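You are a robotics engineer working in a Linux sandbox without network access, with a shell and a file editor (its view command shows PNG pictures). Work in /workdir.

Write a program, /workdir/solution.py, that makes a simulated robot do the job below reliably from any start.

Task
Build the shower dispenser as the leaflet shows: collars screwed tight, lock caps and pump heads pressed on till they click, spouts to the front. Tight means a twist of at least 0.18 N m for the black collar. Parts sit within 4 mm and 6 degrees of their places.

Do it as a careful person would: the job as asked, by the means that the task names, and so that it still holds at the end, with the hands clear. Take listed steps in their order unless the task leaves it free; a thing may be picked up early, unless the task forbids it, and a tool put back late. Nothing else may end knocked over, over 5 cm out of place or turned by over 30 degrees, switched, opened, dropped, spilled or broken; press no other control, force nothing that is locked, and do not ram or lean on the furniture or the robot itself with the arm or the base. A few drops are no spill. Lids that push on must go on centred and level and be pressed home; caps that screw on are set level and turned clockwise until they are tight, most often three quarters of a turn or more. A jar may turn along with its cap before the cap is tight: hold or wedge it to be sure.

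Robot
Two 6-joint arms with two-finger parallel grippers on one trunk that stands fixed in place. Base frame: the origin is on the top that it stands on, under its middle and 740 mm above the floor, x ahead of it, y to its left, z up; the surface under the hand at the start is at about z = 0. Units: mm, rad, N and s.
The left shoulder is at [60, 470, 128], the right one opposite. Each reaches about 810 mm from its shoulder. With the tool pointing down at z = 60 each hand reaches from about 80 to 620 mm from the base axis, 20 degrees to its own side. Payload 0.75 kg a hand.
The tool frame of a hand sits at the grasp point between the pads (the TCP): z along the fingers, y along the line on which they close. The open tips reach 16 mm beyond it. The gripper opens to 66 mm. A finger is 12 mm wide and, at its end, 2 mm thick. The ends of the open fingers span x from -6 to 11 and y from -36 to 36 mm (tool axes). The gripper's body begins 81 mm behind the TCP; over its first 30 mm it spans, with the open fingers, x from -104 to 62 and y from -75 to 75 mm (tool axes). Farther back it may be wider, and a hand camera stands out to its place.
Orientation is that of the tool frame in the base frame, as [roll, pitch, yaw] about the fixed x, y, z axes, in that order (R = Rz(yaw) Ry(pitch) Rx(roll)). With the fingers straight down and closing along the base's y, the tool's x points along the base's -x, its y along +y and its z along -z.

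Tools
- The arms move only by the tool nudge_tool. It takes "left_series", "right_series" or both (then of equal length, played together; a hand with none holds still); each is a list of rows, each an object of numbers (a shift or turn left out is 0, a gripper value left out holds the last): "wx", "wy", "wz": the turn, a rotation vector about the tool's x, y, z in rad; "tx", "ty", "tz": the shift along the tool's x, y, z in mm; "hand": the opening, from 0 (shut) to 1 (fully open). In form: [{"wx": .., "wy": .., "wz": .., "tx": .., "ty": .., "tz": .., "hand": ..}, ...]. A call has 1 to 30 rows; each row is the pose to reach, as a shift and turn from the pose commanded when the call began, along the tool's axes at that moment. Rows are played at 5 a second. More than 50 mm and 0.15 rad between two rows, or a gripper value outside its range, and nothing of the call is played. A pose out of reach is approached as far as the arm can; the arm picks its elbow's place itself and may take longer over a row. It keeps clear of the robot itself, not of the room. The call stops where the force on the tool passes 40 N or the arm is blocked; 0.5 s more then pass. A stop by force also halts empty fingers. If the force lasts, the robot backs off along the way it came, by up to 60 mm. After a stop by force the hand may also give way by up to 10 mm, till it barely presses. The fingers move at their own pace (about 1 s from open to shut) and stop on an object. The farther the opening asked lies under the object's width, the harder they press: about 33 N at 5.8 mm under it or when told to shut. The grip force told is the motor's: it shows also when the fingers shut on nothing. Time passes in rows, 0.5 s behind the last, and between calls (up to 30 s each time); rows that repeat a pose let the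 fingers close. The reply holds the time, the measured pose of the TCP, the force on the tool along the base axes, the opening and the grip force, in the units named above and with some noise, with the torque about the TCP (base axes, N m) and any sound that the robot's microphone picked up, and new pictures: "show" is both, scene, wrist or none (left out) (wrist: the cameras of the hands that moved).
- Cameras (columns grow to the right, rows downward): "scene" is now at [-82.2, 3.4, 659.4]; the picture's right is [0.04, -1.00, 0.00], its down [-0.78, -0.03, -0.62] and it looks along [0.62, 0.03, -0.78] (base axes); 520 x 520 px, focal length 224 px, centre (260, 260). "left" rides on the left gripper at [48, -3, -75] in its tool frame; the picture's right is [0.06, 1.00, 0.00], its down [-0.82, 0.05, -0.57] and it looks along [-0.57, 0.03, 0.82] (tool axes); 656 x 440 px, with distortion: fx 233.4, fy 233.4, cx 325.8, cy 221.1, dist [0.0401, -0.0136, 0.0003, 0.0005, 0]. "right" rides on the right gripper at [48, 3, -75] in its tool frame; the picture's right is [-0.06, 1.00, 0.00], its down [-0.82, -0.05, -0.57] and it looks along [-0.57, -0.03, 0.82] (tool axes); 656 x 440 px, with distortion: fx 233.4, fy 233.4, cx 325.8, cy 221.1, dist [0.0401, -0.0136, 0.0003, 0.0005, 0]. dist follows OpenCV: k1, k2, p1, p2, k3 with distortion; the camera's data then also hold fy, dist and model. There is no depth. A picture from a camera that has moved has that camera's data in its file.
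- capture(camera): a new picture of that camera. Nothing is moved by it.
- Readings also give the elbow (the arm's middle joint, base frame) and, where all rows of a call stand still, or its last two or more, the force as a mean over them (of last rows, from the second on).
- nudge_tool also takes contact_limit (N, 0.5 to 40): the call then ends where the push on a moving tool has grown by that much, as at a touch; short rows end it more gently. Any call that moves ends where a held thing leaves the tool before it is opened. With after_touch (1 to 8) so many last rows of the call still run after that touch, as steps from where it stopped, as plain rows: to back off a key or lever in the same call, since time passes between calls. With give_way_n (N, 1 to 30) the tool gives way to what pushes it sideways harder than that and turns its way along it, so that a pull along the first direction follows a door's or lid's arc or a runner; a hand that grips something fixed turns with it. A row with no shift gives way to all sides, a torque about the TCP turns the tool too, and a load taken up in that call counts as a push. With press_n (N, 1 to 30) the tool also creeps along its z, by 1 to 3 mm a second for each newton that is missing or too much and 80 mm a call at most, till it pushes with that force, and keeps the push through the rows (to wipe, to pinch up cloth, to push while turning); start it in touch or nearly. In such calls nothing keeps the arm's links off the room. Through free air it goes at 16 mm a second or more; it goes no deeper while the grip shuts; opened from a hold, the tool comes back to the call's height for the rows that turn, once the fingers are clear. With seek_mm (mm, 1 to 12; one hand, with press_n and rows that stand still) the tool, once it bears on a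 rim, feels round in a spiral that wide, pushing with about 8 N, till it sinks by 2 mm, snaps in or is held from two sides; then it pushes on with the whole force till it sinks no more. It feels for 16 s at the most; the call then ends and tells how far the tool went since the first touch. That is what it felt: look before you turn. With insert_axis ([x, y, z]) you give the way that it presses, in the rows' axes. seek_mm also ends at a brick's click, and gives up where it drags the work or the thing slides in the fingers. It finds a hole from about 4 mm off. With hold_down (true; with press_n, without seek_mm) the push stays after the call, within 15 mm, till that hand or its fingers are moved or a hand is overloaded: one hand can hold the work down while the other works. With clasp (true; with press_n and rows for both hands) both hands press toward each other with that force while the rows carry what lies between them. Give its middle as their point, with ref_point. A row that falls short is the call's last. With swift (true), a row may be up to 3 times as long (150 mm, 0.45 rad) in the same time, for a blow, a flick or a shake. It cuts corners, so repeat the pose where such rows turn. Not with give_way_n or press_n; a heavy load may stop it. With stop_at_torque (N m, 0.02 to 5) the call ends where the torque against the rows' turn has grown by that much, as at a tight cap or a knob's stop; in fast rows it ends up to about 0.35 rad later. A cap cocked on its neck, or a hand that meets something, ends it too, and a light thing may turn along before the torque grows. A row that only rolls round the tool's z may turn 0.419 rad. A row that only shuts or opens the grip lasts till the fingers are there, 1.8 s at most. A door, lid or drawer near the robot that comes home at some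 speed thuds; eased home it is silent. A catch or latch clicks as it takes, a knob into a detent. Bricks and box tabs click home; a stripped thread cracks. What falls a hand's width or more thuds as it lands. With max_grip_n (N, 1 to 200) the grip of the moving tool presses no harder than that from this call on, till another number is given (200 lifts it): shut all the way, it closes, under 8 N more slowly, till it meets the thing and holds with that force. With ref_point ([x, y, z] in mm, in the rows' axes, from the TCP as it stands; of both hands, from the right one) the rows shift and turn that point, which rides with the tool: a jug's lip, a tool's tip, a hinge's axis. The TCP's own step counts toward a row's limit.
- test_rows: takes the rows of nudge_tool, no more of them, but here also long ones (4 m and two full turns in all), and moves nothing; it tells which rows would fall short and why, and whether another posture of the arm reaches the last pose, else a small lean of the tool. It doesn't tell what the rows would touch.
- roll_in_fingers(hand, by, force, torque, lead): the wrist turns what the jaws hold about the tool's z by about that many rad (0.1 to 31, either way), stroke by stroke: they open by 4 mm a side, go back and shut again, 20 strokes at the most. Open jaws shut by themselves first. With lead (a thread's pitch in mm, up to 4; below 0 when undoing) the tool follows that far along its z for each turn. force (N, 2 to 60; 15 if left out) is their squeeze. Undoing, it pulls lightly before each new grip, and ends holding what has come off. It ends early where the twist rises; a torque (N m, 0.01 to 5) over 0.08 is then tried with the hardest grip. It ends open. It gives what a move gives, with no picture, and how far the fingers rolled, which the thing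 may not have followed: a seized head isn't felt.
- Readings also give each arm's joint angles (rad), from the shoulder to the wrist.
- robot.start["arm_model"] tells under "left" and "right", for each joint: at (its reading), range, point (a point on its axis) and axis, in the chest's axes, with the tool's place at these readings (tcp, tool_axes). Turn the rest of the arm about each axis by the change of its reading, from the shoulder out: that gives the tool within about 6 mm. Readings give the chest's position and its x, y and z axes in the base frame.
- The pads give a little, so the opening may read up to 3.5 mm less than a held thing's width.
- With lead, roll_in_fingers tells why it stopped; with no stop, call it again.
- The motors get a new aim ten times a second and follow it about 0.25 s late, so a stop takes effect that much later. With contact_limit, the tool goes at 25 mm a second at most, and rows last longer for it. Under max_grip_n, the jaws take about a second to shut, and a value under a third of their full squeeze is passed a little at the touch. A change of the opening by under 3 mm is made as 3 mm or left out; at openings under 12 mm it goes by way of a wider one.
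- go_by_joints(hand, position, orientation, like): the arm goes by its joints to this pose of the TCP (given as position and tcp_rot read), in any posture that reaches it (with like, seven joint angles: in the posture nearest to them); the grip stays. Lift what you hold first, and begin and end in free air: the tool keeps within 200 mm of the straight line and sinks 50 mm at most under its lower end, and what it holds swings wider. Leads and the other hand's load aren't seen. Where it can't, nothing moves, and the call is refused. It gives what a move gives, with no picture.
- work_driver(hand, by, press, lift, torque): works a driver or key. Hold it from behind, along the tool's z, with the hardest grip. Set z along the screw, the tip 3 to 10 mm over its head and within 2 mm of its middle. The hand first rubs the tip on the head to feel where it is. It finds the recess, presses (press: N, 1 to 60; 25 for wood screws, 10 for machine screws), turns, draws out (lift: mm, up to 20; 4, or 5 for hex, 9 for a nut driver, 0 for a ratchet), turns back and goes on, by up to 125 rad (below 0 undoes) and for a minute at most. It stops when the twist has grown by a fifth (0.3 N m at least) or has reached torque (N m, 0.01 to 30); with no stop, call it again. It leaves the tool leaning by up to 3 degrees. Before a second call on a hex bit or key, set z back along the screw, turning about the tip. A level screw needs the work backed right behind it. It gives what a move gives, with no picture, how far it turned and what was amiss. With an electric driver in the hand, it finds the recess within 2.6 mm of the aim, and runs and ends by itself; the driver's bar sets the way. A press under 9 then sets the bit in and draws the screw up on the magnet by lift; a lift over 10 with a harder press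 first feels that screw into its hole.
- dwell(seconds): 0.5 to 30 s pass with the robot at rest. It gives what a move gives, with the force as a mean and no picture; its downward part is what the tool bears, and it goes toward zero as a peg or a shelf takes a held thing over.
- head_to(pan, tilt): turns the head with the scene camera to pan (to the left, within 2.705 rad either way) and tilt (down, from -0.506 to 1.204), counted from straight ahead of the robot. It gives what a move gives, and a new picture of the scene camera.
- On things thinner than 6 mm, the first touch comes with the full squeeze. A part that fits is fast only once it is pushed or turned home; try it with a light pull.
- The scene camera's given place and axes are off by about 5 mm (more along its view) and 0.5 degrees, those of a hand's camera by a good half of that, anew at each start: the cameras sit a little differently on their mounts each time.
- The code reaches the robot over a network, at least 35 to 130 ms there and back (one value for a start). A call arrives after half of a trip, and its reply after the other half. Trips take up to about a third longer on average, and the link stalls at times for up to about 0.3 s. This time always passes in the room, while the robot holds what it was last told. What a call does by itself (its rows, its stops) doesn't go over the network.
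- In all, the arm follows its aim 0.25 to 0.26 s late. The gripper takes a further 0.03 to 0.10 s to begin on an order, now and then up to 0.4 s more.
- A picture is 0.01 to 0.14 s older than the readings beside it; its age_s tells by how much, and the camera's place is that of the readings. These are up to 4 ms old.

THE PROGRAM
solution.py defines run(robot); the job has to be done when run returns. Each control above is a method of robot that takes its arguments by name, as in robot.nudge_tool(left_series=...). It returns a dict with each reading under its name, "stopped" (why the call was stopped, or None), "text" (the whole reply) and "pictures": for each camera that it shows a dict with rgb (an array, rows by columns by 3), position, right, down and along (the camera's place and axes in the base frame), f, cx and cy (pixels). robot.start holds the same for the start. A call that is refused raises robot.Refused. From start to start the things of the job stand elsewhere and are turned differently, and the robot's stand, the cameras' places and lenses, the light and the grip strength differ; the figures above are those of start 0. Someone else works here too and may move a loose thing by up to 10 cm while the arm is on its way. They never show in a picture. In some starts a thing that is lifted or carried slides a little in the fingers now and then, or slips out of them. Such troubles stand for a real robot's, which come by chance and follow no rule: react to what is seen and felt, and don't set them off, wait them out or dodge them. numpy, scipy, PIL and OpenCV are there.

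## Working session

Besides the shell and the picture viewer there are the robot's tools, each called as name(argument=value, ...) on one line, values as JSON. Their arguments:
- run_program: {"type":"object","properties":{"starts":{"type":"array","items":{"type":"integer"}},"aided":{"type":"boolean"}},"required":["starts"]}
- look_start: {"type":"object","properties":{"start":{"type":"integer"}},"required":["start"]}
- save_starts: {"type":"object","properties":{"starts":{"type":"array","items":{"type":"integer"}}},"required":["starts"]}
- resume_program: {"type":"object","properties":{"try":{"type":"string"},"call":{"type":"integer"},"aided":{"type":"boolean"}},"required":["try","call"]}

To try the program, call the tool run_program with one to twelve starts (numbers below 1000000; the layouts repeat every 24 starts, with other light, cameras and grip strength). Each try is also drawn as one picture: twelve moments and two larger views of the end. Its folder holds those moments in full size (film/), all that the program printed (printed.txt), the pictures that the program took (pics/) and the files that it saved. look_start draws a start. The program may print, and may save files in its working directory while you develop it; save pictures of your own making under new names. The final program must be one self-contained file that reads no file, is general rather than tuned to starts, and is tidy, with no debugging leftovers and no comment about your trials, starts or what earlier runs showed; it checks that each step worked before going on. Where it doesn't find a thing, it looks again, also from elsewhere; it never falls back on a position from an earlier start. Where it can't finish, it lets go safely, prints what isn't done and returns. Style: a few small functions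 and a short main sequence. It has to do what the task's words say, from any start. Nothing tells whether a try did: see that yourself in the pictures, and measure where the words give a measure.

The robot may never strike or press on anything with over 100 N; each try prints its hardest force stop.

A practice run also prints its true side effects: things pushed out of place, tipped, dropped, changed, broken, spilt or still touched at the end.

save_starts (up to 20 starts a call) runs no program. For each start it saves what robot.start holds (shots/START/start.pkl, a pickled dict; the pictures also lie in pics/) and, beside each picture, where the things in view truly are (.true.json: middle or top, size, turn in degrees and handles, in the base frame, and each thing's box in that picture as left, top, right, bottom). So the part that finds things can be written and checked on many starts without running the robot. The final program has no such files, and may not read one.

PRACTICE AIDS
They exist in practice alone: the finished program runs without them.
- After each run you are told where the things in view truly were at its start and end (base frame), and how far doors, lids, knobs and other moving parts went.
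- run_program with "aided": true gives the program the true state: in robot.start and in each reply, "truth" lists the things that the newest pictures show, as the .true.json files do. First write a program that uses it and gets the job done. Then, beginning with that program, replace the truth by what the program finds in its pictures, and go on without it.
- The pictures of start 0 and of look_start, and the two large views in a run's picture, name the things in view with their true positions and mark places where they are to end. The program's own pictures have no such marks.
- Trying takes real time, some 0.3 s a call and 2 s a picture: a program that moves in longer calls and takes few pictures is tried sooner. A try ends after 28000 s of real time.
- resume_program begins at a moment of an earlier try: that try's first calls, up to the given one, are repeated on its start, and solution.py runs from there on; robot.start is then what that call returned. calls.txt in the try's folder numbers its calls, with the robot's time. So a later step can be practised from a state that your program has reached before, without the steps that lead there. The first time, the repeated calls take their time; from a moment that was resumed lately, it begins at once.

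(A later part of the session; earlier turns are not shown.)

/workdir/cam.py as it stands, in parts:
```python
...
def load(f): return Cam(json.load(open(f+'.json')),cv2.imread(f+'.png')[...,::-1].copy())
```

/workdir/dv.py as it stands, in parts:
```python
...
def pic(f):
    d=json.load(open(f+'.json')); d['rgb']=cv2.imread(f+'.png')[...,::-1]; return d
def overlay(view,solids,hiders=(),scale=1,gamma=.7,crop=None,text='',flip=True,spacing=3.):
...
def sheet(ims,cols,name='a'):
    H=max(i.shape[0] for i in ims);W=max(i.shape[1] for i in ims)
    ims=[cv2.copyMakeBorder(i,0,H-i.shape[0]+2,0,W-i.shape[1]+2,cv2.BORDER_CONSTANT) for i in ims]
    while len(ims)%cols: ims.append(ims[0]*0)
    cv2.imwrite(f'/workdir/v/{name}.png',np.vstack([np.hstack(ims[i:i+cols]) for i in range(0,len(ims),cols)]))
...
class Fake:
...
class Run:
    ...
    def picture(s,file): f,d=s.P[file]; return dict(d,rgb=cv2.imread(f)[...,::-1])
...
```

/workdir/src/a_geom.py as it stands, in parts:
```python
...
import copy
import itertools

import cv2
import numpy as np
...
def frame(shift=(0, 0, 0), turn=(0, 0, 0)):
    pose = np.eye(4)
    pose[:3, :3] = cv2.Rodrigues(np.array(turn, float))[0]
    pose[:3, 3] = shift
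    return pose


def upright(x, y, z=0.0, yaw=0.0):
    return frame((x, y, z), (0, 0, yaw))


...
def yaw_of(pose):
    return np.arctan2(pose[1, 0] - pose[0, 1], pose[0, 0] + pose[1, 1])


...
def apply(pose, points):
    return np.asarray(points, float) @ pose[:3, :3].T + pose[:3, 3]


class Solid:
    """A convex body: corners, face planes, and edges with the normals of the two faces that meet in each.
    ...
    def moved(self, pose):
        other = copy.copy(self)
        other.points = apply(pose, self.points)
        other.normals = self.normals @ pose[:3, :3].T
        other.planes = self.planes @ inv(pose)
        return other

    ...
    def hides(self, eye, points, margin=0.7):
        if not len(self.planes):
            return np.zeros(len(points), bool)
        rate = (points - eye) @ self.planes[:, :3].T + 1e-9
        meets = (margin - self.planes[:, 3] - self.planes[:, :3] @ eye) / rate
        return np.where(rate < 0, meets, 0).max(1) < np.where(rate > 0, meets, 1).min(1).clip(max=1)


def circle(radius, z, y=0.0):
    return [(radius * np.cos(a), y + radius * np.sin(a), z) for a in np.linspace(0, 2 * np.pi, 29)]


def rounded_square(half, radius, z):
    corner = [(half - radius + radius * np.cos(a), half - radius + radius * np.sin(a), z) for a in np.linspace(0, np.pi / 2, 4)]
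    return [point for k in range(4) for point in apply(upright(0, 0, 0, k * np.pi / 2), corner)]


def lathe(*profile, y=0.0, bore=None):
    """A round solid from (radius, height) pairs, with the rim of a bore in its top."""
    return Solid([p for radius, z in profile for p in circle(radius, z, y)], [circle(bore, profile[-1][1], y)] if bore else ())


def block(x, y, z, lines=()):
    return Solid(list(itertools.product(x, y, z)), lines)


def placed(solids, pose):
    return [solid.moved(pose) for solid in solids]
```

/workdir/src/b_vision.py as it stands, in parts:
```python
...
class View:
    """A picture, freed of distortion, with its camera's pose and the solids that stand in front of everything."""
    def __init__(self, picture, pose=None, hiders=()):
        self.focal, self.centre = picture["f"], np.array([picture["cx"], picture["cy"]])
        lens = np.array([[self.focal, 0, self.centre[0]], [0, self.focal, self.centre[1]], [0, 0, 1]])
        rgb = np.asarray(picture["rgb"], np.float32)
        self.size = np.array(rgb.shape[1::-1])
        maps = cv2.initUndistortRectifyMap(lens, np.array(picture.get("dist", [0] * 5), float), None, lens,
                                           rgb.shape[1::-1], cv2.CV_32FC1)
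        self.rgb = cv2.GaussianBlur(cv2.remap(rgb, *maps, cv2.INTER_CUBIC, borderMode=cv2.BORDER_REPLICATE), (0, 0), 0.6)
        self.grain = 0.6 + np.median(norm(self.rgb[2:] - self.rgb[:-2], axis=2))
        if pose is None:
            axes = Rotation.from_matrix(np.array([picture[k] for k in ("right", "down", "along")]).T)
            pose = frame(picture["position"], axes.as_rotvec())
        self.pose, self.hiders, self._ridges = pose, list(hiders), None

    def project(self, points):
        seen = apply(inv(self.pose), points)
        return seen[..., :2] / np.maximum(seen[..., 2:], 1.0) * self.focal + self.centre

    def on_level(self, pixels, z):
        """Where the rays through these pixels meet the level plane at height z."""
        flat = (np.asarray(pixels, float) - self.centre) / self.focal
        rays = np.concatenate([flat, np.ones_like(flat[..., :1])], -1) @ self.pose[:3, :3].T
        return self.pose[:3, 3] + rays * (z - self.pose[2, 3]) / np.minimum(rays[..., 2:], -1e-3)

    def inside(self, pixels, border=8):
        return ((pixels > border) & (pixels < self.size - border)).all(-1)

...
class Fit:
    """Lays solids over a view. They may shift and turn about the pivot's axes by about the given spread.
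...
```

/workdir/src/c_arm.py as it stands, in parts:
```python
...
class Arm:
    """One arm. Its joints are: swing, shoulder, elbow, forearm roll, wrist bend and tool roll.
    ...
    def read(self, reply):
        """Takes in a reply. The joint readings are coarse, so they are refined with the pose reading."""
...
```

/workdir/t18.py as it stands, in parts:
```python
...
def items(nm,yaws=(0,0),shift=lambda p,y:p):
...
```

View /workdir/v/a.png

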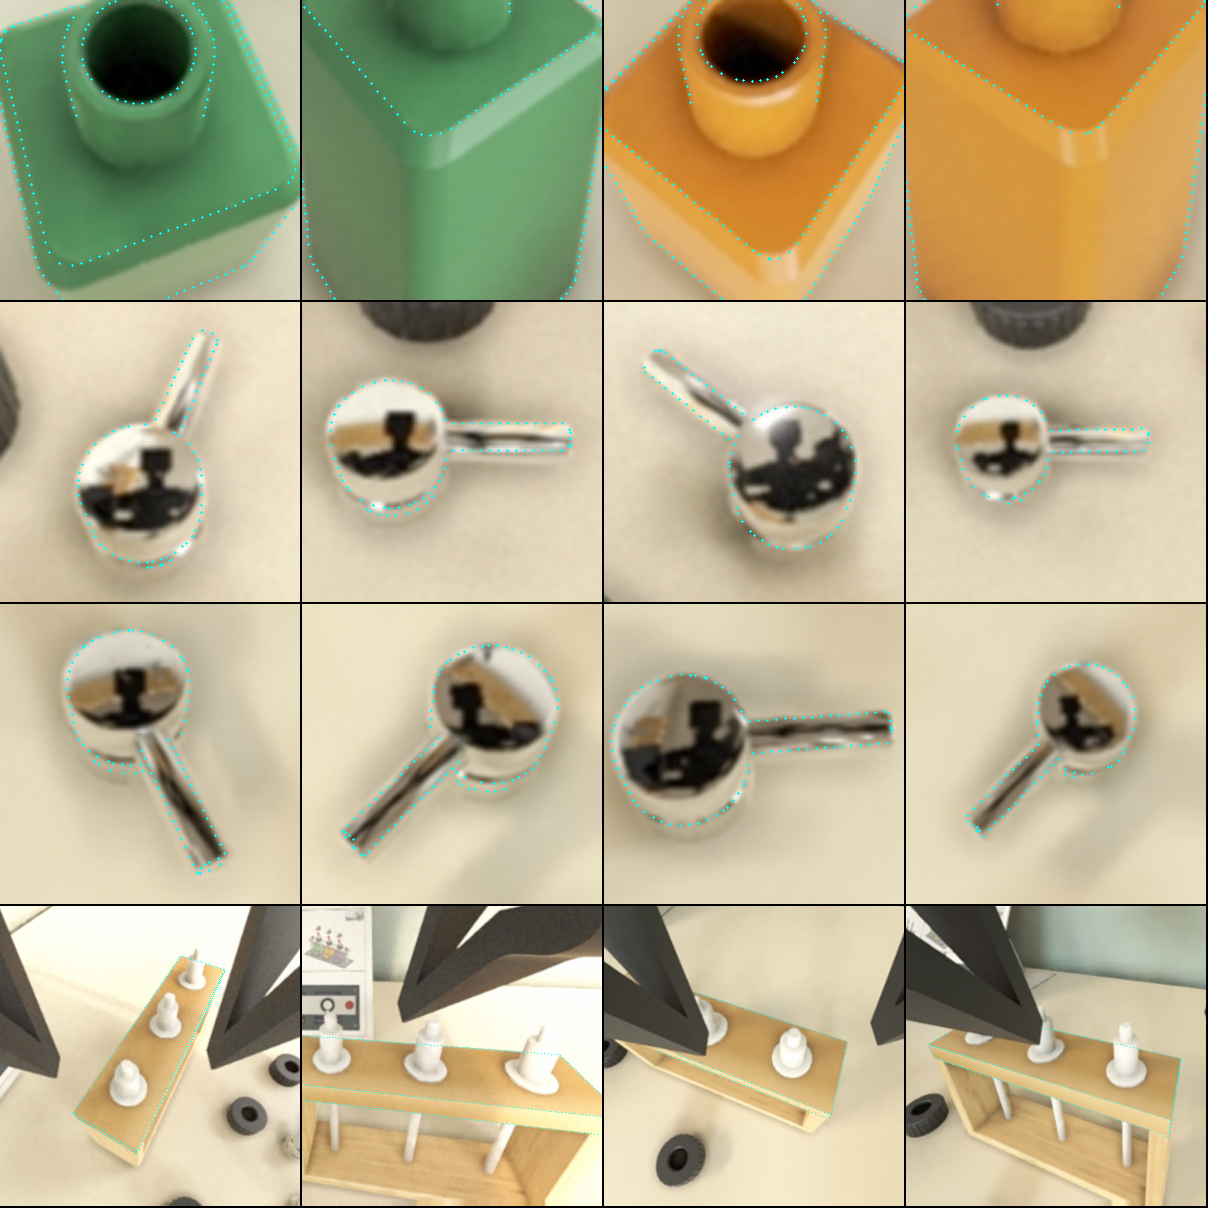

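```bash
cd /workdir && cat > t20.py <<'EOF'
from dv import *
ims=[]
for n in('008_start4','008_start22'):
    r=Run(n)
    for f in [k for k in r.P if 'scene' in k][1:4]: ims.append(r.picture(f)['rgb'][...,::-1][60:460].copy())
sheet(ims,3)
for s in range(24):
    th={}
    for c in ['scene','left','right']:
        for t in json.load(open(f'shots/{s}/pics/000_{c}.true.json'))['things']: th.setdefault(t['name'],set()).add(tuple(int(x) for x in t['centre'][:2]))
    P=sorted(th['dip tube pump'],key=lambda p:p[1]); 
    print(s,'P',P[-1],' '.join(k.split()[0][0]+k.split()[-1][0]+':'+','.join('%d/%d'%p for p in sorted(v)) for k,v in sorted(th.items()) if not any(w in k for w in('plate','tube','bar'))))
EOF
python3 t20.py
```

```text
0 P (434, -244) bc:331/-413,343/-327,349/-251 gb:473/272 ob:445/-16 ph:127/-353,146/-110,161/-169 pb:465/151
1 P (434, -194) bc:202/-137,340/-336,374/-234 gb:566/410 ob:472/196 ph:132/-52,160/-285,218/-217 pb:399/421
2 P (434, -444) bc:350/-567,366/-473,366/-416 gb:429/227 ob:506/127 ph:193/-490,216/-335,254/-593 pb:164/26
3 P (434, -194) bc:324/-189,340/-308,486/-153 gb:417/379 ob:443/115 ph:148/-314,151/-83,213/-199 pb:397/485
4 P (434, -394) bc:311/-524,340/-453,361/-350 gb:151/-8 ob:455/-75 ph:150/-369,267/-402,292/-459 pb:390/108
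5 P (334, -294) bc:261/-253,269/-414,271/-310 gb:89/-63 ob:292/399 ph:37/-273,188/-294,193/-429 pb:292/229
6 P (434, -244) bc:315/-373,331/-294,356/-200 gb:454/4 ob:453/116 ph:131/-197,177/-369,197/-264 pb:428/344
7 P (434, -194) bc:256/-136,352/-182,379/-354 gb:535/378 ob:398/251 ph:245/-236,303/-332,328/-242 pb:63/201
8 P (434, -194) bc:344/-201,346/-369,367/-142 gb:474/285 ob:438/200 ph:153/-83,171/-179,200/-239 pb:526/480
9 P (434, -194) bc:234/-69,338/-305,350/-240 gb:390/249 ob:479/242 ph:135/-241,148/-181,308/-364 pb:536/416
10 P (434, -344) bc:320/-359,341/-440,377/-365 gb:480/370 ob:188/-11 ph:124/-246,210/-404,330/-289 pb:438/273
11 P (434, -194) bc:341/-221,371/-159,374/-350 gb:507/218 ob:497/449 ph:149/-301,231/-199,331/-284 pb:447/319
12 P (434, -194) bc:314/-364,319/-250,322/-166 gb:547/412 ob:346/492 ph:182/-213,204/-267,263/-139 pb:438/189
13 P (434, -294) bc:338/-379,345/-479,345/-301 gb:446/400 ob:67/157 ph:159/-278,218/-389,253/-289 pb:419/134
14 P (434, -394) bc:330/-439,334/-557,344/-347 gb:415/217 ob:545/219 ph:163/-384,249/-417,261/-349 pb:491/-7
15 P (434, -194) bc:188/-242,319/-193,454/-129 gb:480/250 ob:397/512 ph:137/-103,155/-330,351/-289 pb:415/391
16 P (434, -294) bc:314/-281,355/-420,368/-348 gb:441/230 ob:211/-27 ph:131/-352,132/-251,197/-368 pb:505/367 rc:163/-86
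17 P (434, -194) bc:339/-171,342/-297,426/-98 gb:525/236 ob:419/165 ph:181/-316,194/-62,212/-239 pb:548/439
18 P (434, -244) bc:277/-185,330/-202,372/-290 gb:462/29 ob:406/335 ph:174/-194,212/-290,234/-372 pb:393/479
19 P (434, -194) bc:279/-148,324/-369,335/-237 gb:480/57 ob:485/-56 ph:199/-337,201/-183,266/-255 pb:529/428
20 P (434, -194) bc:336/-266,348/-343,367/-210 gb:470/-31 ob:466/128 ph:130/-297,136/-113,189/-244 pb:154/306
21 P (434, -194) bc:314/-334,323/-207,349/-262 gb:240/58 ob:389/245 ph:136/-317,186/-99,244/-224 pb:479/396
22 P (434, -194) bc:186/-197,358/-242,409/-116 gb:35/256 ob:427/318 ph:155/-295,165/-123,255/-155 pb:500/145
23 P (434, -294) bc:326/-460,361/-348,415/-230 gb:386/193 ob:504/379 ph:123/-255,215/-299,261/-393 pb:402/337
```

View /workdir/v/a.png

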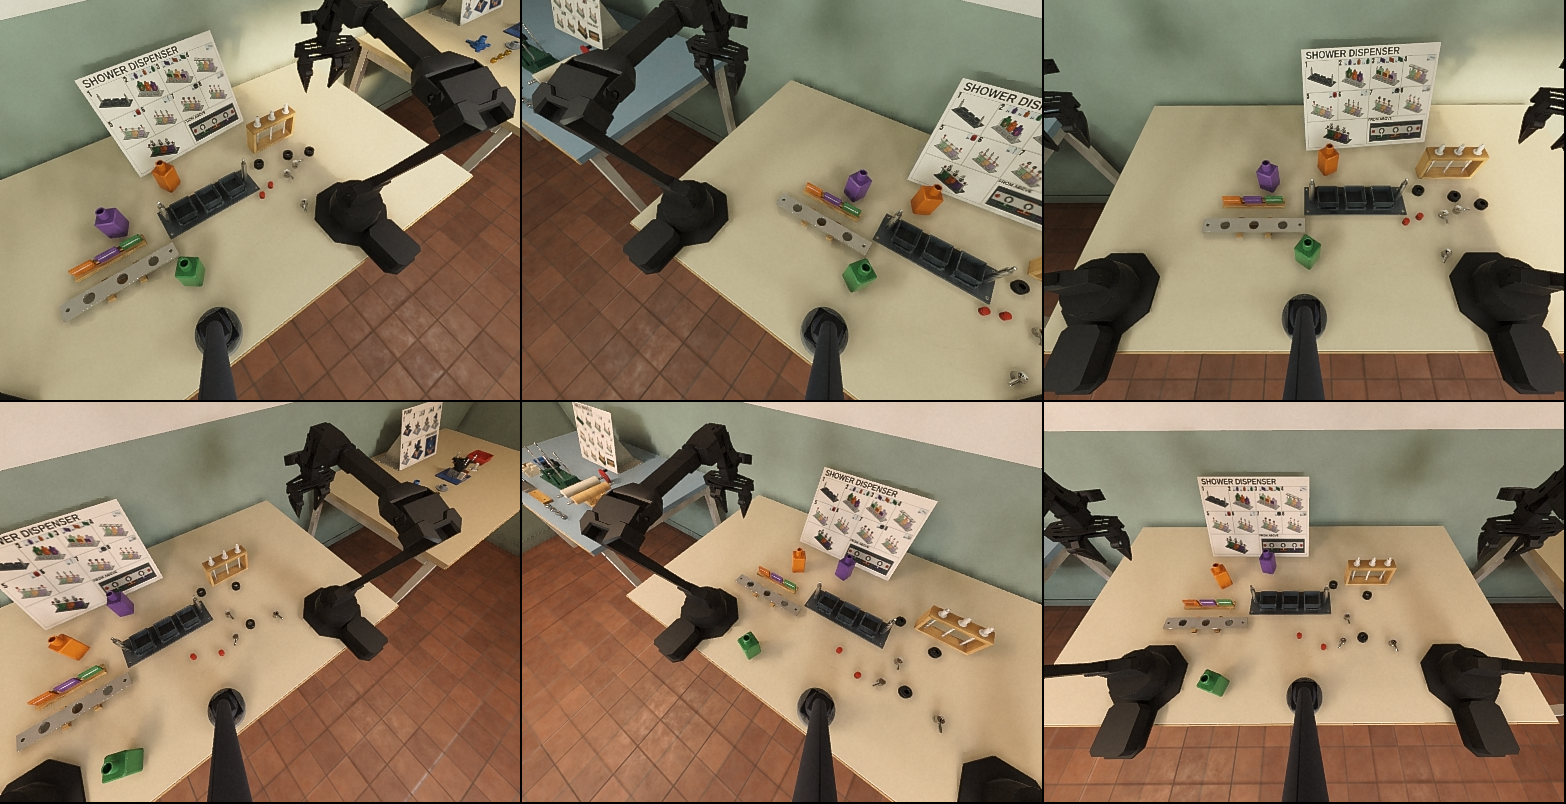

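```bash
cd /workdir && cat > t21.py <<'EOF'
from dv import *
d=pickle.load(open('shots/0/start.pkl','rb')); m=d['arm_model']['left']; print(m['range'],m['at']); A=Arm(Fake(d),'left'); print(A.links,A.signs,A.zeros); A=Arm(Fake(d),'right'); print(A.signs,A.zeros,d['arm_model']['right']['range'])
C={}
def tones(v):
    px=np.stack(np.meshgrid(np.arange(v.size[0]),np.arange(v.size[1])),-1); xy=v.on_level(px,0)
    lg=np.log(v.rgb.clip(0)+12); m=(abs(xy[...,0]-300)<280)&(abs(xy[...,1])<600); L=lg[m]; L=L[L.sum(1)>np.percentile(L.sum(1),40)]
    lg=lg-np.median(L,0); return np.stack([lg[...,1],lg[...,0]-lg[...,1],lg[...,2]-lg[...,1]],-1),np.exp(np.median(L,0))-12
TB=[];ims=[]
for s in range(24):
    for c in('scene','left','right'):
        f=f'shots/{s}/pics/000_{c}'; v=View(pic(f)); T,tb=tones(v); TB.append(tb); J=json.load(open(f+'.json'))
        th=json.load(open(f+'.true.json'))['things']
        if c=='scene':
            P=max([t['centre'] for t in th if 'tube' in t['name']],key=lambda p:p[1]); xb,yb=P[0]-99.5,P[1]+244
            th.append(dict(name='base',centre=[xb,yb,20])); th.append(dict(name='rack',centre=[P[0]-12,P[1]-28,101]))
            if s in(0,2,4,5,10,13,14,22):
                im=v.rgb[...,::-1].clip(0,255).astype(np.uint8).copy()
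                for x in(200,250,300):
                    for y in(-200,0,200): cv2.circle(im,tuple(v.project([xb+x,yb+y,0]).astype(int).tolist()),1,(0,0,255),-1)
                u=v.project([xb+250,yb,80]).astype(int); ims.append(cv2.resize(cv2.getRectSubPix(im,(190,150),u.astype(float).tolist()),None,fx=1.7,fy=1.7))
        for t in th:
            p=np.array(t['centre'],float)
            if 'box' in t:
                b=t['box']; u=np.array([(b[0]+b[2])/2,(b[1]+b[3])/2])
                if c!='scene': u=v.project(p); continue
                if 'tube' in t['name']: u=np.array([u[0],b[1]+3])
                if 'bar' in t['name']: u=u+(b[2]-b[0])*np.array([.14,0])
            else: u=v.project(p)
            if v.inside(u): C.setdefault(t['name'],[]).append(T[int(u[1]+.5),int(u[0]+.5)])
for k,x in sorted(C.items()): print(k,len(x),*np.percentile(x,[15,50,85],axis=0).T)
print(np.percentile(TB,[0,50,100],axis=0)); sheet(ims,4)
EOF
python3 t21.py
```

```text
[[-3.05433, 3.05433], [-1.81514, 1.22173], [0.0, 0.0], [0.03491, 3.10669], [-3.05433, 3.05433], [-1.8326, 2.19911], [-3.05433, 3.05433]] [0.90478, 0.31748, 0.0, 1.04388, 0.0007, 1.79333, 0.90338]
(np.float64(305.9112616429804), np.float64(299.9765657513933), np.float64(199.8154398438719)) [-1.  1.  1. -1.  1. -1.] [-0.   0.2 -0.2  0.  -0.  -0. ]
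[1. 1. 1. 1. 1. 1.] [ 0.   0.2 -0.2 -0.  -0.   0. ] [[-3.05433, 3.05433], [-1.81514, 1.22173], [0.0, 0.0], [0.03491, 3.10669], [-3.05433, 3.05433], [-1.8326, 2.19911], [-3.05433, 3.05433]]
base 24 [-1.73 -1.63 -1.55] [-0.1  -0.08 -0.05] [0.12 0.15 0.17]
black collar 74 [-1.54 -1.35 -1.12] [-0.04 -0.    0.02] [0.04 0.07 0.1 ]
dip tube pump 102 [-1.41 -0.55 -0.24] [-0.01  0.06  0.15] [-0.21 -0.05  0.07]
green dispenser bottle 26 [-0.53 -0.42 -0.18] [-0.65 -0.58 -0.49] [-0.37 -0.34 -0.3 ]
green name plate 24 [-0.35 -0.16 -0.  ] [-0.35 -0.24 -0.21] [-0.17 -0.06 -0.03]
lock bar 24 [-0.39 -0.29 -0.22] [-0.02  0.    0.01] [0.04 0.06 0.08]
orange dispenser bottle 25 [-0.69 -0.55 -0.35] [0.41 0.49 0.56] [-1.02 -0.86 -0.65]
orange name plate 24 [-0.58 -0.34 -0.05] [0.17 0.35 0.45] [-0.46 -0.36 -0.24]
pump head 73 [-0.73 -0.43 -0.3 ] [-0.01  0.02  0.05] [-0.05 -0.01  0.04]
purple dispenser bottle 26 [-1.09 -0.92 -0.58] [0.25 0.3  0.34] [0.59 0.63 0.7 ]
purple name plate 24 [-0.87 -0.45 -0.17] [0.09 0.17 0.25] [0.36 0.45 0.55]
rack 24 [-0.54 -0.42 -0.33] [0.16 0.19 0.22] [-0.42 -0.35 -0.31]
red lock cap 1 [-0.99 -0.99 -0.99] [0.87 0.87 0.87] [-0.19 -0.19 -0.19]
[[158.51 147.55 122.54]
 [198.83 181.48 153.68]
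 [241.05 238.12 213.27]]
```

View /workdir/v/a.png

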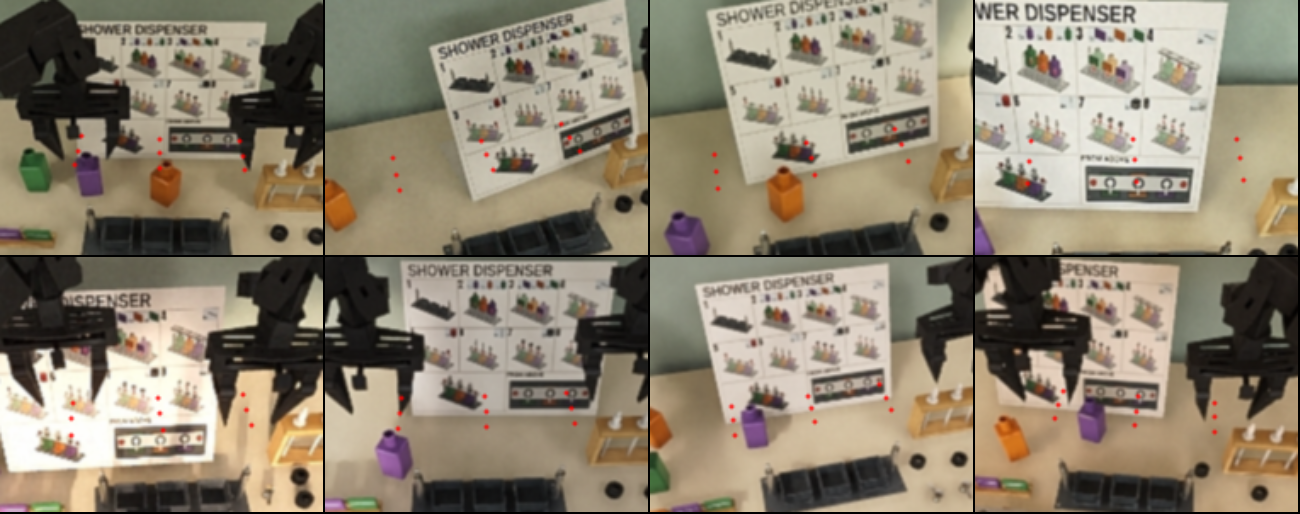

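```bash
cd /workdir && cat > t22.py <<'EOF'
from dims import *
r=Run('008_start4'); f=[k for k in r.P if 'scene' in k][3]; v=View(r.picture(f))
px=np.array([(257,110),(397,102),(380,201),(261,211)])
def board(p): 
    x,y,yaw,w,h,l=p; return apply(upright(x,y,0,yaw),[(h*np.sin(l),w,h*np.cos(l)),(h*np.sin(l),-w,h*np.cos(l)),(0,-w,0),(0,w,0)])
s=least_squares(lambda p:(v.project(board(p))-px).ravel(),[540,-150,0,180,280,.3]); print(s.x,s.fun)
r=Run('008_start22'); f=[k for k in r.P if 'scene' in k][3]; v=View(r.picture(f))
px=np.array([(1198,477),(1310,477),(1308,557),(1208,557)])-(1044,402-60)
s=least_squares(lambda p:(v.project(board(p))-px).ravel(),[540,150,0,180,280,.3]); print(s.x,s.fun)
v=View(pic('shots/2/pics/000_scene')); 
L=pickle.load(open('runs/004_start0/log.pkl','rb')); print(type(L),len(L)); 
ims=[]
for f in sorted(glob.glob('runs/004_start0/pics/*right.png'))+sorted(glob.glob('runs/008_start22/pics/*right.png')):
    im=cv2.imread(f).astype(float); m=((im[...,2]>2.2*im[...,1])&(im[...,2]>90)&(im[...,2]>2*im[...,0])&(im[...,0]>.6*im[...,1])).astype(np.uint8)
    n,lab,st,ce=cv2.connectedComponentsWithStats(m)
    if n>1:
        k=1+st[1:,4].argmax()
        if 250<st[k,4]<3000 and st[k,4]>.6*st[k,2]*st[k,3]: print(f,st[k],im[lab==k].mean(0)); ims.append(cv2.resize(cv2.getRectSubPix(im.astype(np.uint8),(70,70),tuple(ce[k])),None,fx=3,fy=3,interpolation=cv2.INTER_CUBIC)[::-1,::-1].copy())
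sheet(ims[:12],6)
print([t for t in json.load(open('shots/16/pics/000_scene.true.json'))['things']+json.load(open('shots/16/pics/000_right.true.json'))['things'] if 'cap' in t['name']][:1])
EOF
python3 t22.py
```

```text
[ 558.35 -219.29    0.11  214.15  303.84    0.51] [-0.54  0.01  0.09  0.03 -0.08  0.23  0.62 -0.27]
[567.39 202.98  -0.01 222.89 312.86   0.71] [-0.02 -0.2  -0.55  0.19  0.6   0.25  0.02 -0.25]
<class 'list'> 21
runs/004_start0/pics/004_right.png [133   0  27  17 305] [ 28.3   42.53 133.85]
runs/004_start0/pics/009_right.png [176  44  34  28 584] [ 30.39  45.01 135.93]
runs/008_start22/pics/117_right.png [471   8  29  31 583] [ 44.07  64.42 186.8 ]
runs/008_start22/pics/122_right.png [414  38  15  25 260] [ 37.73  56.93 167.06]
runs/008_start22/pics/189_right.png [549 173  27  15 265] [ 33.16  48.82 130.26]
[{'name': 'red lock cap', 'centre': [163.0, -86.0, 9.0], 'size': [18.0, 18.0, 18.0], 'yaw': -107.0, 'tilt': 0, 'foot_top_z': [0.0, 18.0], 'box': [282, 325, 288, 333]}]
```

View /workdir/v/a.png

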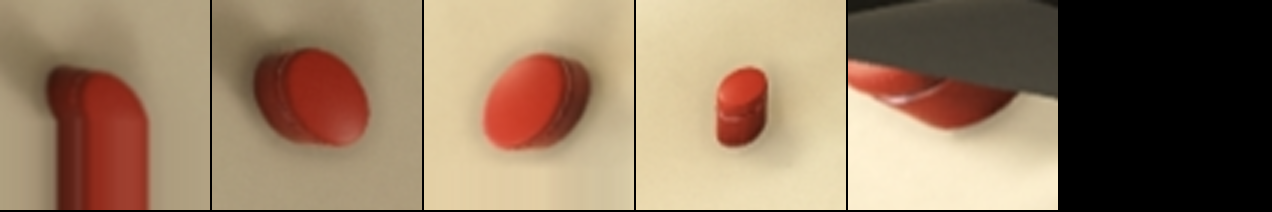

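```bash
cd /workdir && cat > src/d_parts.py <<'EOF'


# ---------------------------------------------------------------- the things and their shapes

@dataclass
class Kind:
    """A shape, with its origin in the middle of the face that it stands on, and how it is handled."""
    name: str
    solids: list            # the first is its main body
    tone: tuple             # against the table, as logarithms: brightness, red over green, blue over green
    period: float = 0.0     # the least turn after which it looks the same; 0 if it is round
    rest: float = 0.0       # how high its origin lies where it is laid out
    hold: float = 0.0       # the height and the width at which it is gripped
    width: float = 0.0
    headings: tuple = tuple(range(0, 360, 15))      # of the grips, in degrees
    tilts: tuple = (0, 12, 24, 35)
    stages: tuple = ()      # heights over its place at which it is lined up on the way in
    push: float = 6.0       # the force that seats it


class Thing:
    def __init__(self, kind, pose=None):
        self.kind, self.pose = kind, pose

    @property
    def solids(self):
        return placed(self.kind.solids, self.pose)


POCKETS = {"green": 80.0, "orange": 0.0, "purple": -80.0}
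TONES = {"green": (-0.42, -0.58, -0.34), "orange": (-0.55, 0.52, -0.86), "purple": (-0.92, 0.3, 0.63)}
POSTS = (128.0, -128.0)
HANGERS = (56.0, 0.0, -56.0)

BASE = Kind("base", [block((-55, 45.3), (-150.5, 150.5), (3.5, 5)),
                     *(block((-30.2, 30.2), (y - 30.2, y + 30.2), (4, 33.9)) for y in POCKETS.values()),
                     *(block((-41.3, -30), (y - 30, y + 30), (4, 22.7)) for y in POCKETS.values()),
                     *(lathe((7.8, 4), (7.8, 88.5), y=y) for y in POSTS),
                     *(lathe((4, 88), (4, 105.3), (2, 107.2), y=y) for y in POSTS)], (-1.5, -0.08, 0.15), 2 * np.pi)
LEAFLET = Kind("leaflet", [block((0, 1), (-215, 215), (0, 305)).moved(frame(turn=(0, 0.6, 0)))], (0.05, -0.03, 0.13), 2 * np.pi)
RACK = Kind("pump rack", [block((-21.7, 21.7), (-84.5, 84.5), (89.5, 101.5))], (-0.36, 0.19, -0.35), np.pi)
BOTTLES = {colour: Kind(colour + " bottle",
                        [Solid(rounded_square(25.2, 6, 0) + rounded_square(25.2, 6, 75.6) + rounded_square(22.6, 4, 81)),
                         lathe((12, 81), (12, 105), (11, 106), bore=9)],
                        tone, np.pi / 2, hold=95, width=24, stages=(37,)) for colour, tone in TONES.items()}
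PLATES = {colour: Kind(colour + " name plate", [block((-3.5, 3.5), (-26, 26), (0, 36))], tone, 2 * np.pi, rest=4,
                       hold=30, width=52, headings=(0,), tilts=(25, 33), stages=(35,)) for colour, tone in TONES.items()}
BAR = Kind("lock bar", [block((-21, 21), (-142, 142), (0, 8), [*(circle(13.6, 8, y) for y in POCKETS.values()),
                                                              *(circle(4.6, 8, y) for y in POSTS)])],
           (-0.29, 0, 0.06), np.pi, rest=12, hold=4.5, width=42, headings=(90, 270), stages=(28,))
CAP = Kind("lock cap", [lathe((9, 0), (9, 15.5), (5, 17.5), (1, 18))], (-1.0, 0.85, -0.19), hold=9, width=18, stages=(16,), push=30)
PUMP = Kind("pump", [lathe((6.8, 1), (6.8, 23.5)), lathe((11.9, 0), (11.9, 1.5)), lathe((3.5, 23), (3.5, 31.5)),
                     lathe((2.5, -93.5), (2.5, -10))], (0.3, -0.2, 0.45), rest=101.5,
            hold=14, width=13.6, tilts=(0, 12, 24, 35, 43, 50), stages=(102, 28))
COLLAR = Kind("collar", [lathe((16, 0), (16, 18), bore=7.5)], (-1.35, 0, 0.07), hold=10, width=32, stages=(50,))
HEAD = Kind("pump head", [lathe((9.6, 0), (10.3, 5.4), (10.3, 17), (6, 20.3), (1, 21)),
                          lathe((2.4, 10), (2.4, 32.6)).moved(frame((0, 0, 14), (0, -np.pi / 2, 0)))], (-0.55, 0.02, 0), 2 * np.pi,
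            hold=10, width=20.6, headings=(0, 18, -18, 180, 162, -162), stages=(15,), push=30)
EOF
cat > src/e_find.py <<'EOF'


# ---------------------------------------------------------------- finding things by their colour

def likeness(contrast, tone):
    """How well colour contrasts agree with the tone, from 0 to 1."""
    contrast, tone = contrast * np.float32([0.35, 1, 1]), np.float32(tone) * np.float32([0.35, 1, 1])
    amount = np.maximum(contrast @ tone / (tone @ tone), 1e-3)
    aside = norm(contrast - amount[..., None] * tone, axis=-1) / (0.04 + 0.3 * norm(contrast, axis=-1))
    return np.exp(-aside ** 2 - 2 * np.log(amount) ** 2)


def blob_scores(view, kind, pose, shifts):
    """How clearly a patch of the kind's colour and size shows at the pose, for each of the shifts."""
    body = kind.solids[0].points
    sizes, axes = np.linalg.eigh(np.cov(body.T, bias=True))
    spokes = np.vstack([axes.T * np.sqrt(sizes)[:, None] * side for side in (1, -1)])
    ends = view.project(shifts[:, None] + apply(pose, body.mean(0) + spokes))
    middle = ends.mean(1, keepdims=True)
    ellipse = np.linalg.cholesky((ends - middle).transpose(0, 2, 1) @ (ends - middle) / 2 + 0.5 * np.eye(2))
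    pattern = np.array(circle(0.45, 0)[:-1:4] + circle(0.85, 0)[:-1:2] + circle(1.8, 0)[:-1])[:, :2]
    at = np.rint(middle + pattern @ ellipse.transpose(0, 2, 1)).clip(0, view.size - 1).astype(int)
    tones = view.tones[at[..., 1], at[..., 0]]
    like = likeness(tones - np.median(tones[:, 21:], axis=1, keepdims=True), kind.tone)
    return (like[:, :21].mean(1) - like[:, 21:].mean(1)) * view.inside(middle[:, 0])


def proposals(view, kind, area, known):
    """The poses within the area (x and y ranges) that look most like the kind and are not behind known solids."""
    body = kind.solids[0].points
    short, long = np.sort(np.ptp(body, axis=0)[:2])
    step = np.clip(short / 4, 3, 25)
    shifts = np.array([(x, y, 0) for x in np.arange(*area[0], step) for y in np.arange(*area[1], step)])
    yaws = np.radians(range(-45, 46, 15)) if long > 1.5 * short else [0.0]
    scores = np.array([blob_scores(view, kind, upright(0, 0, kind.rest, yaw), shifts) for yaw in yaws])
    best, found = scores.max(0), []
    while len(found) < 4 and best.max() > 0.12:
        i = best.argmax()
        pose = upright(*shifts[i, :2], kind.rest, yaws[scores[:, i].argmax()])
        if not any(solid.hides(view.pose[:3, 3], apply(pose, [body.mean(0)]))[0] for solid in [*known, *view.hiders]):
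            found.append((best[i], pose))
        best[norm(shifts - shifts[i], axis=1) < max(short, 20)] = 0
    return found
EOF
python3 - <<'EOF'
s=open('/workdir/src/a_geom.py').read()
s=s.replace("import itertools\n","import itertools\nfrom dataclasses import dataclass\n"); open('/workdir/src/a_geom.py','w').write(s)
s=open('/workdir/src/b_vision.py').read()
s=s.replace("        if pose is None:\n","        logs = np.log(self.rgb.clip(0) + 12)\n        self.tones = logs[..., [1, 0, 2]] - logs[..., 1:2] * np.float32([0, 1, 1])\n        if pose is None:\n"); open('/workdir/src/b_vision.py','w').write(s)
EOF
cat > t23.py <<'EOF'
from dv import *
ims=[]
for n in('008_start4','008_start22'):
    r=Run(n); f=[k for k in r.P if 'scene' in k][3]; v=View(r.picture(f)); known=[]
    for kind,c in [(BASE,1),*[(k,1) for k in BOTTLES.values()],(RACK,1),(LEAFLET,1),(BAR,1),*[(k,1) for k in PLATES.values()],(CAP,2),(COLLAR,3),(HEAD,3)]:
        t=time.time(); P=proposals(v,kind,((0,620),(-650,650)),known)
        print(kind.name,'%.1fs'%(time.time()-t),' | '.join('%.2f %d %d %d'%(s,*p[:2,3],yaw_of(p)*57.3) for s,p in P))
        for s,p in P[:c]: known+=placed(kind.solids,p)
    ims.append(overlay(v,known,scale=1.6,crop=(480,300),flip=False,gamma=1))
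sheet(ims,2)
EOF
python3 t23.py
```

```text
base 0.1s 0.68 350 -125 0 | 0.61 75 475 0 | 0.55 75 -475 0 | 0.45 325 -225 -15
green bottle 0.0s 0.76 138 -7 0 | 0.18 315 80 0
orange bottle 0.0s 0.84 453 -82 0 | 0.30 277 194 0 | 0.26 403 -70 0 | 0.16 504 -70 0
purple bottle 0.0s 0.72 390 106 0 | 0.26 315 156 0
pump rack 0.3s 0.64 358 -389 0 | 0.56 423 -443 -15 | 0.56 401 -367 45 | 0.47 434 -400 0
leaflet 0.1s 0.20 475 -25 -45 | 0.19 375 -200 -15 | 0.17 600 -150 0 | 0.15 275 -50 0
lock bar 0.3s 0.53 84 463 -30 | 0.51 21 484 -15 | 0.46 63 -513 45 | 0.41 63 421 -15
green name plate 4.4s 0.44 318 88 0 | 0.29 168 -38 -45 | 0.25 198 -5 45 | 0.24 312 67 -45
orange name plate 4.4s 0.58 318 211 0 | 0.29 315 232 15 | 0.27 309 190 -45 | 0.25 420 -68 30
purple name plate 4.4s 0.43 321 145 -15 | 0.36 318 169 -45 | 0.25 354 97 -15 | 0.24 306 124 -45
lock cap 0.3s 0.68 265 -330 0 | 0.63 252 -290 0
collar 0.1s 0.80 360 -354 0 | 0.70 312 -530 0 | 0.66 336 -458 0 | 0.40 600 -402 0
pump head 0.2s 0.55 386 -315 0 | 0.45 236 220 0 | 0.43 602 -397 0 | 0.41 247 137 0
base 0.1s 0.71 325 50 0 | 0.65 50 500 -15 | 0.61 75 -500 15 | 0.35 350 -50 0
green bottle 0.0s 0.83 25 244 0 | 0.12 37 295 0
orange bottle 0.0s 0.78 403 307 0 | 0.39 453 332 0 | 0.24 277 383 0 | 0.12 315 421 0
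purple bottle 0.0s 0.86 491 143 0 | 0.35 541 156 0 | 0.21 441 131 0 | 0.21 289 332 0
pump rack 0.3s 0.57 368 -215 0 | 0.50 423 -237 0 | 0.47 368 -259 15 | 0.39 434 -194 0
leaflet 0.1s 0.31 400 175 -30 | 0.17 575 350 -15 | 0.14 600 -575 45 | 0.13 600 25 15
lock bar 0.3s 0.48 231 305 -15 | 0.43 21 -482 15 | 0.42 52 -513 30 | 0.42 231 368 -30
green name plate 4.4s 0.31 36 310 -45 | 0.30 318 292 15 | 0.25 66 292 -15 | 0.16 312 271 -30
orange name plate 4.3s 0.49 315 412 0 | 0.36 480 370 45 | 0.26 306 394 15 | 0.23 459 370 45
purple name plate 4.1s 0.36 318 352 0 | 0.32 315 373 -45 | 0.28 309 328 -45 | 0.20 297 346 45
lock cap 0.3s 0.58 148 -60 0 | 0.54 189 16 0 | 0.23 513 380 0
collar 0.1s 0.67 176 -194 0 | 0.42 408 -114 0 | 0.41 344 -234 0 | 0.24 48 302 0
pump head 0.2s 0.45 283 -88 0 | 0.41 118 -562 0 | 0.38 278 194 0 | 0.38 175 -124 0
```

View /workdir/v/a.png

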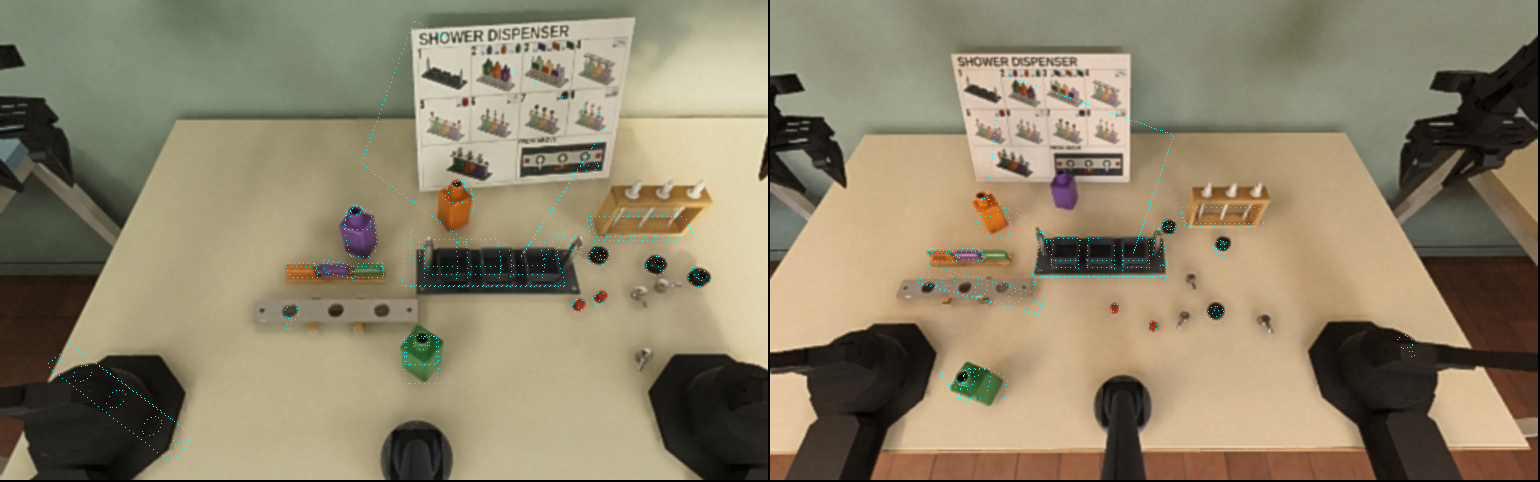

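```bash
cd /workdir && cat > src/e_find.py <<'EOF'


# ---------------------------------------------------------------- finding things in a view

TABLE = ((-20, 640), (-660, 660))


def likeness(contrast, tone):
    """How well colour contrasts agree with the tone, from 0 to 1."""
    contrast, tone = contrast * np.float32([0.35, 1, 1]), np.float32(tone) * np.float32([0.35, 1, 1])
    amount = np.maximum(contrast @ tone / (tone @ tone), 1e-3)
    aside = norm(contrast - amount[..., None] * tone, axis=-1) / (0.04 + 0.3 * norm(contrast, axis=-1))
    return np.exp(-aside ** 2 - 1.5 * np.log(amount) ** 2)


def grid(area, step):
    return np.array([(x, y, 0) for x in np.arange(*area[0], step) for y in np.arange(*area[1], step)])


def tones_at(view, pixels):
    """The colours at these pixels against the table's."""
    def pick(at):
        at = np.rint(at).clip(0, view.size - 1).astype(int)
        return view.tones[at[..., 1], at[..., 0]]

    table = view.project(grid(((50, 520), (-560, 560)), 16))
    table = pick(table[view.inside(table)])
    return pick(pixels) - np.median(table[table[:, 0] >= np.percentile(table[:, 0], 40)], axis=0)


def colour_scores(view, kind, pose, shifts):
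    """How clearly a patch of the kind's colour and size shows on the table at the pose, for each of the shifts."""
    body = kind.solids[0].points
    sizes, axes = np.linalg.eigh(np.cov(body.T, bias=True))
    spokes = np.vstack([axes.T * np.sqrt(sizes)[:, None] * side for side in (1, -1)])
    ends = view.project(shifts[:, None] + apply(pose, body.mean(0) + spokes))
    middle = ends.mean(1, keepdims=True)
    ellipse = np.linalg.cholesky((ends - middle).transpose(0, 2, 1) @ (ends - middle) / 2 + 0.5 * np.eye(2))
    pattern = np.array(circle(0.45, 0)[:-1:4] + circle(0.85, 0)[:-1:2] + circle(1.8, 0)[:-1])[:, :2]
    tones = tones_at(view, middle + pattern @ ellipse.transpose(0, 2, 1))
    bare = (norm(tones[:, 21:, 1:], axis=2) < 0.075) & (tones[:, 21:, 0] > -0.6)
    tones[..., 0] -= (tones[:, 21:, 0] * bare).sum(1, keepdims=True) / (bare.sum(1, keepdims=True) + 1e-3)
    like = likeness(tones, kind.tone)
    return (like[:, :21].mean(1) - like[:, 21:].mean(1)) * np.minimum(1, 4 * bare.mean(1)) * view.inside(middle[:, 0])


def proposals(view, kind, area, known, count):
    """The poses within the area that look most like the kind by colour, and are not behind known solids."""
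    body = kind.solids[0].points
    short, long = np.sort(np.ptp(body, axis=0)[:2])
    shifts = grid(area, np.clip(short / 5, 3.5, 15))
    yaws = np.radians(range(-30, 31, 10)) if long > 1.5 * short else [0.0]
    scores = np.array([colour_scores(view, kind, upright(0, 0, kind.rest, yaw), shifts) for yaw in yaws])
    best, found = scores.max(0), []
    while len(found) < count and best.max() > 0.1:
        i = best.argmax()
        pose = upright(*shifts[i, :2], kind.rest, yaws[scores[:, i].argmax()])
        if not any(solid.hides(view.pose[:3, 3], apply(pose, [body.mean(0)]))[0] for solid in [*known, *view.hiders]):
            found.append((best[i], pose))
        best[norm(shifts - shifts[i], axis=1) < np.clip(short, 20, 50)] = 0
    return found


def fit_standing(view, kind, pose, known, slack):
    """The best fit of a thing that stands within about the slack of the pose, however it is turned."""
    short, long = np.sort(np.ptp(kind.solids[0].points, axis=0)[:2])
    turns = np.arange(0, kind.period, np.pi / 8) if kind.period and long < 1.5 * short else [0.0]
    spread = (slack, slack, 0.7, 0.003, kind.sway, 0.11 * bool(kind.period) + 1e-4)
    starts = [pose @ upright(0, 0, 0, turn) for turn in turns]
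    fits = [(Fit(view, placed(kind.solids, start), start, spread, known), start) for start in starts]
    fit, start = max(fits, key=lambda pair: pair[0].match)
    start = fit.move @ start
    fit = Fit(view, placed(kind.solids, start), start, np.multiply(spread, (0.4, 0.4, 1, 1, 0.5, 0.4)), known)
    return fit.match, fit.move @ start


def spot(view, kind, area, known):
    """The likeliest pose of such a thing in the area, and its score."""
    size = np.ptp(kind.solids[0].points, axis=0).max()
    found = [(0.0, None)]
    for score, pose in proposals(view, kind, area, known, 4):
        match, fitted = fit_standing(view, kind, pose, known, np.clip(size / 12, 3, 20))
        found.append((score + match, fitted))
    return max(found, key=lambda pair: pair[0])
EOF
python3 - <<'EOF'
s=open('/workdir/src/d_parts.py').read()
s=s.replace("    hold: float = 0.0 ","    sway: float = 0.003     # how far it may lean there\n    hold: float = 0.0 ")
s=s.replace("(0.05, -0.03, 0.13), 2 * np.pi)","(0.05, -0.03, 0.13), 2 * np.pi, sway=0.08)")
s=s.replace("""[block((-21.7, 21.7), (-84.5, 84.5), (89.5, 101.5))], (-0.36, 0.19, -0.35), np.pi)""","""[block((-21.7, 21.7), (-84.5, 84.5), (0, 101.5)), *(lathe((6.8, 101), (6.8, 125), (3.5, 133), y=y) for y in HANGERS)],
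            (-0.36, 0.19, -0.35), np.pi)""")
open('/workdir/src/d_parts.py','w').write(s)
EOF
cat > t23.py <<'EOF'
from dv import *
from multiprocessing import Pool
ROBOT=[lathe((50,0),(50,12)),lathe((25,0),(25,560)),*(lathe((100,0),(100,20),(60,190),y=y).moved(frame((60,0,0))) for y in(470,-470))]
def one(n):
    if isinstance(n,str): r=Run(n); f=[k for k in r.P if 'scene' in k][3]; v=View(r.picture(f)); s=int(n.split('start')[1])
    else: v=View(pic(f'shots/{n}/pics/000_scene')); s=n
    th=json.load(open(f'shots/{s}/pics/000_scene.true.json'))['things']; known=list(ROBOT); out=[]; t=time.time()
    for kind,c in [(BASE,1),*[(k,1) for k in BOTTLES.values()],(RACK,1),(LEAFLET,1),(BAR,1),*[(k,1) for k in PLATES.values()],(CAP,2),(COLLAR,3),(HEAD,4)]:
      for _ in range(c):
        sc,p=spot(v,kind,TABLE,known)
        if p is None: out.append(kind.name[:3]+' -'); continue
        known+=placed(kind.solids,p); w=kind.name.split()
        T=[t['centre'] for t in th if all(x in t['name'] for x in w)] if kind is not RACK else [t['centre'] for t in th if 'tube' in t['name']]
        out.append(w[0][0]+w[-1][0]+' %.1f'%sc+('/%d'%min(norm(np.array(T)[:,:2]-apply(p,(-11*(kind is HEAD),0,0))[:2],axis=1)) if T else ''))
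    print(n,'%ds'%(time.time()-t),' '.join(out),flush=True)
    c=v.project([330,0,0])
    return cv2.getRectSubPix(overlay(v,known,scale=1.3,flip=False,gamma=1),(640,380),tuple(c*1.3))
if __name__=='__main__':
    cv2.setNumThreads(1)
    ims=Pool(2).map(one,[a if '_' in a else int(a) for a in sys.argv[1:]]); sheet(ims,2)
EOF
export OMP_NUM_THREADS=1 OPENBLAS_NUM_THREADS=1; python3 t23.py 008_start4 008_start22 2 5 10 14
```

```text
008_start22 17s bb 1.4 gb 1.7/3 ob 1.8/4 pb 0.6/286 pr 1.4/2 ll 1.5 lb 1.3/4 gp 1.1/4 op 1.2/5 pp 0.7/276 loc - loc - cc 1.3/6 cc 1.1/8 cc 0.8/332 ph 1.4/1 ph 0.9/6 ph 0.9/236 ph 0.8/12
008_start4 19s bb 1.6 gre - ob 0.8/319 pb 0.8/102 pr 1.6/2 ll 1.6 lb 1.0/596 gre - op 1.4/4 pur - lc 1.0 lc 0.6 cc 1.7/3 cc 1.6/1 cc 1.6/3 ph 1.3/591 ph 1.0/108 ph 1.0/521 ph 0.8/7
2 17s bb 1.6 gre - ob 0.8/691 pur - pr 1.5/2 ll 1.4 lb 0.6/482 gre - op 0.3/607 pp 0.5/389 lc 0.6 lc 0.6 cc 1.2/5 cc 0.9/350 cc 0.7/830 ph 1.3/5 ph 0.8/890 ph 0.7/51 ph 1.0/5
5 18s bb 1.4 gb 1.5/5 ob 1.7/7 pb 1.6/5 pr 1.5/7 ll 0.8 lb 1.1/8 gp 1.2/6 op 1.5/6 pp 0.7/25 lc 1.5 lc 1.4 cc 1.6/10 cc 1.6/7 cc 1.5/8 ph 1.1/6 ph 1.1/644 ph 0.8/316 ph 0.8/3
10 19s bb 1.6 gb 1.6/19 ob 0.6/300 pb 1.3/17 pr 1.4/4 ll 0.7 lb 1.2/13 gp 0.8/273 op 0.6/721 pp 1.2/14 lc 0.5 lc 0.4 cc 1.6/4 cc 1.5/5 cc 1.5/3 ph 1.4/5 ph 1.1/5 ph 0.9/62 ph 0.8/316
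14 17s bb 1.6 gre - ob 1.9/20 pur - pr 1.4/22 ll 1.4 lb 0.8/68 gp 0.7/233 op 1.4/11 pp 0.5/351 lc 0.6 lc 0.5 cc 1.5/18 cc 1.4/13 cc 1.4/14 ph 0.8/64 ph 0.6/800 ph 0.8/378 ph 0.9/4
```

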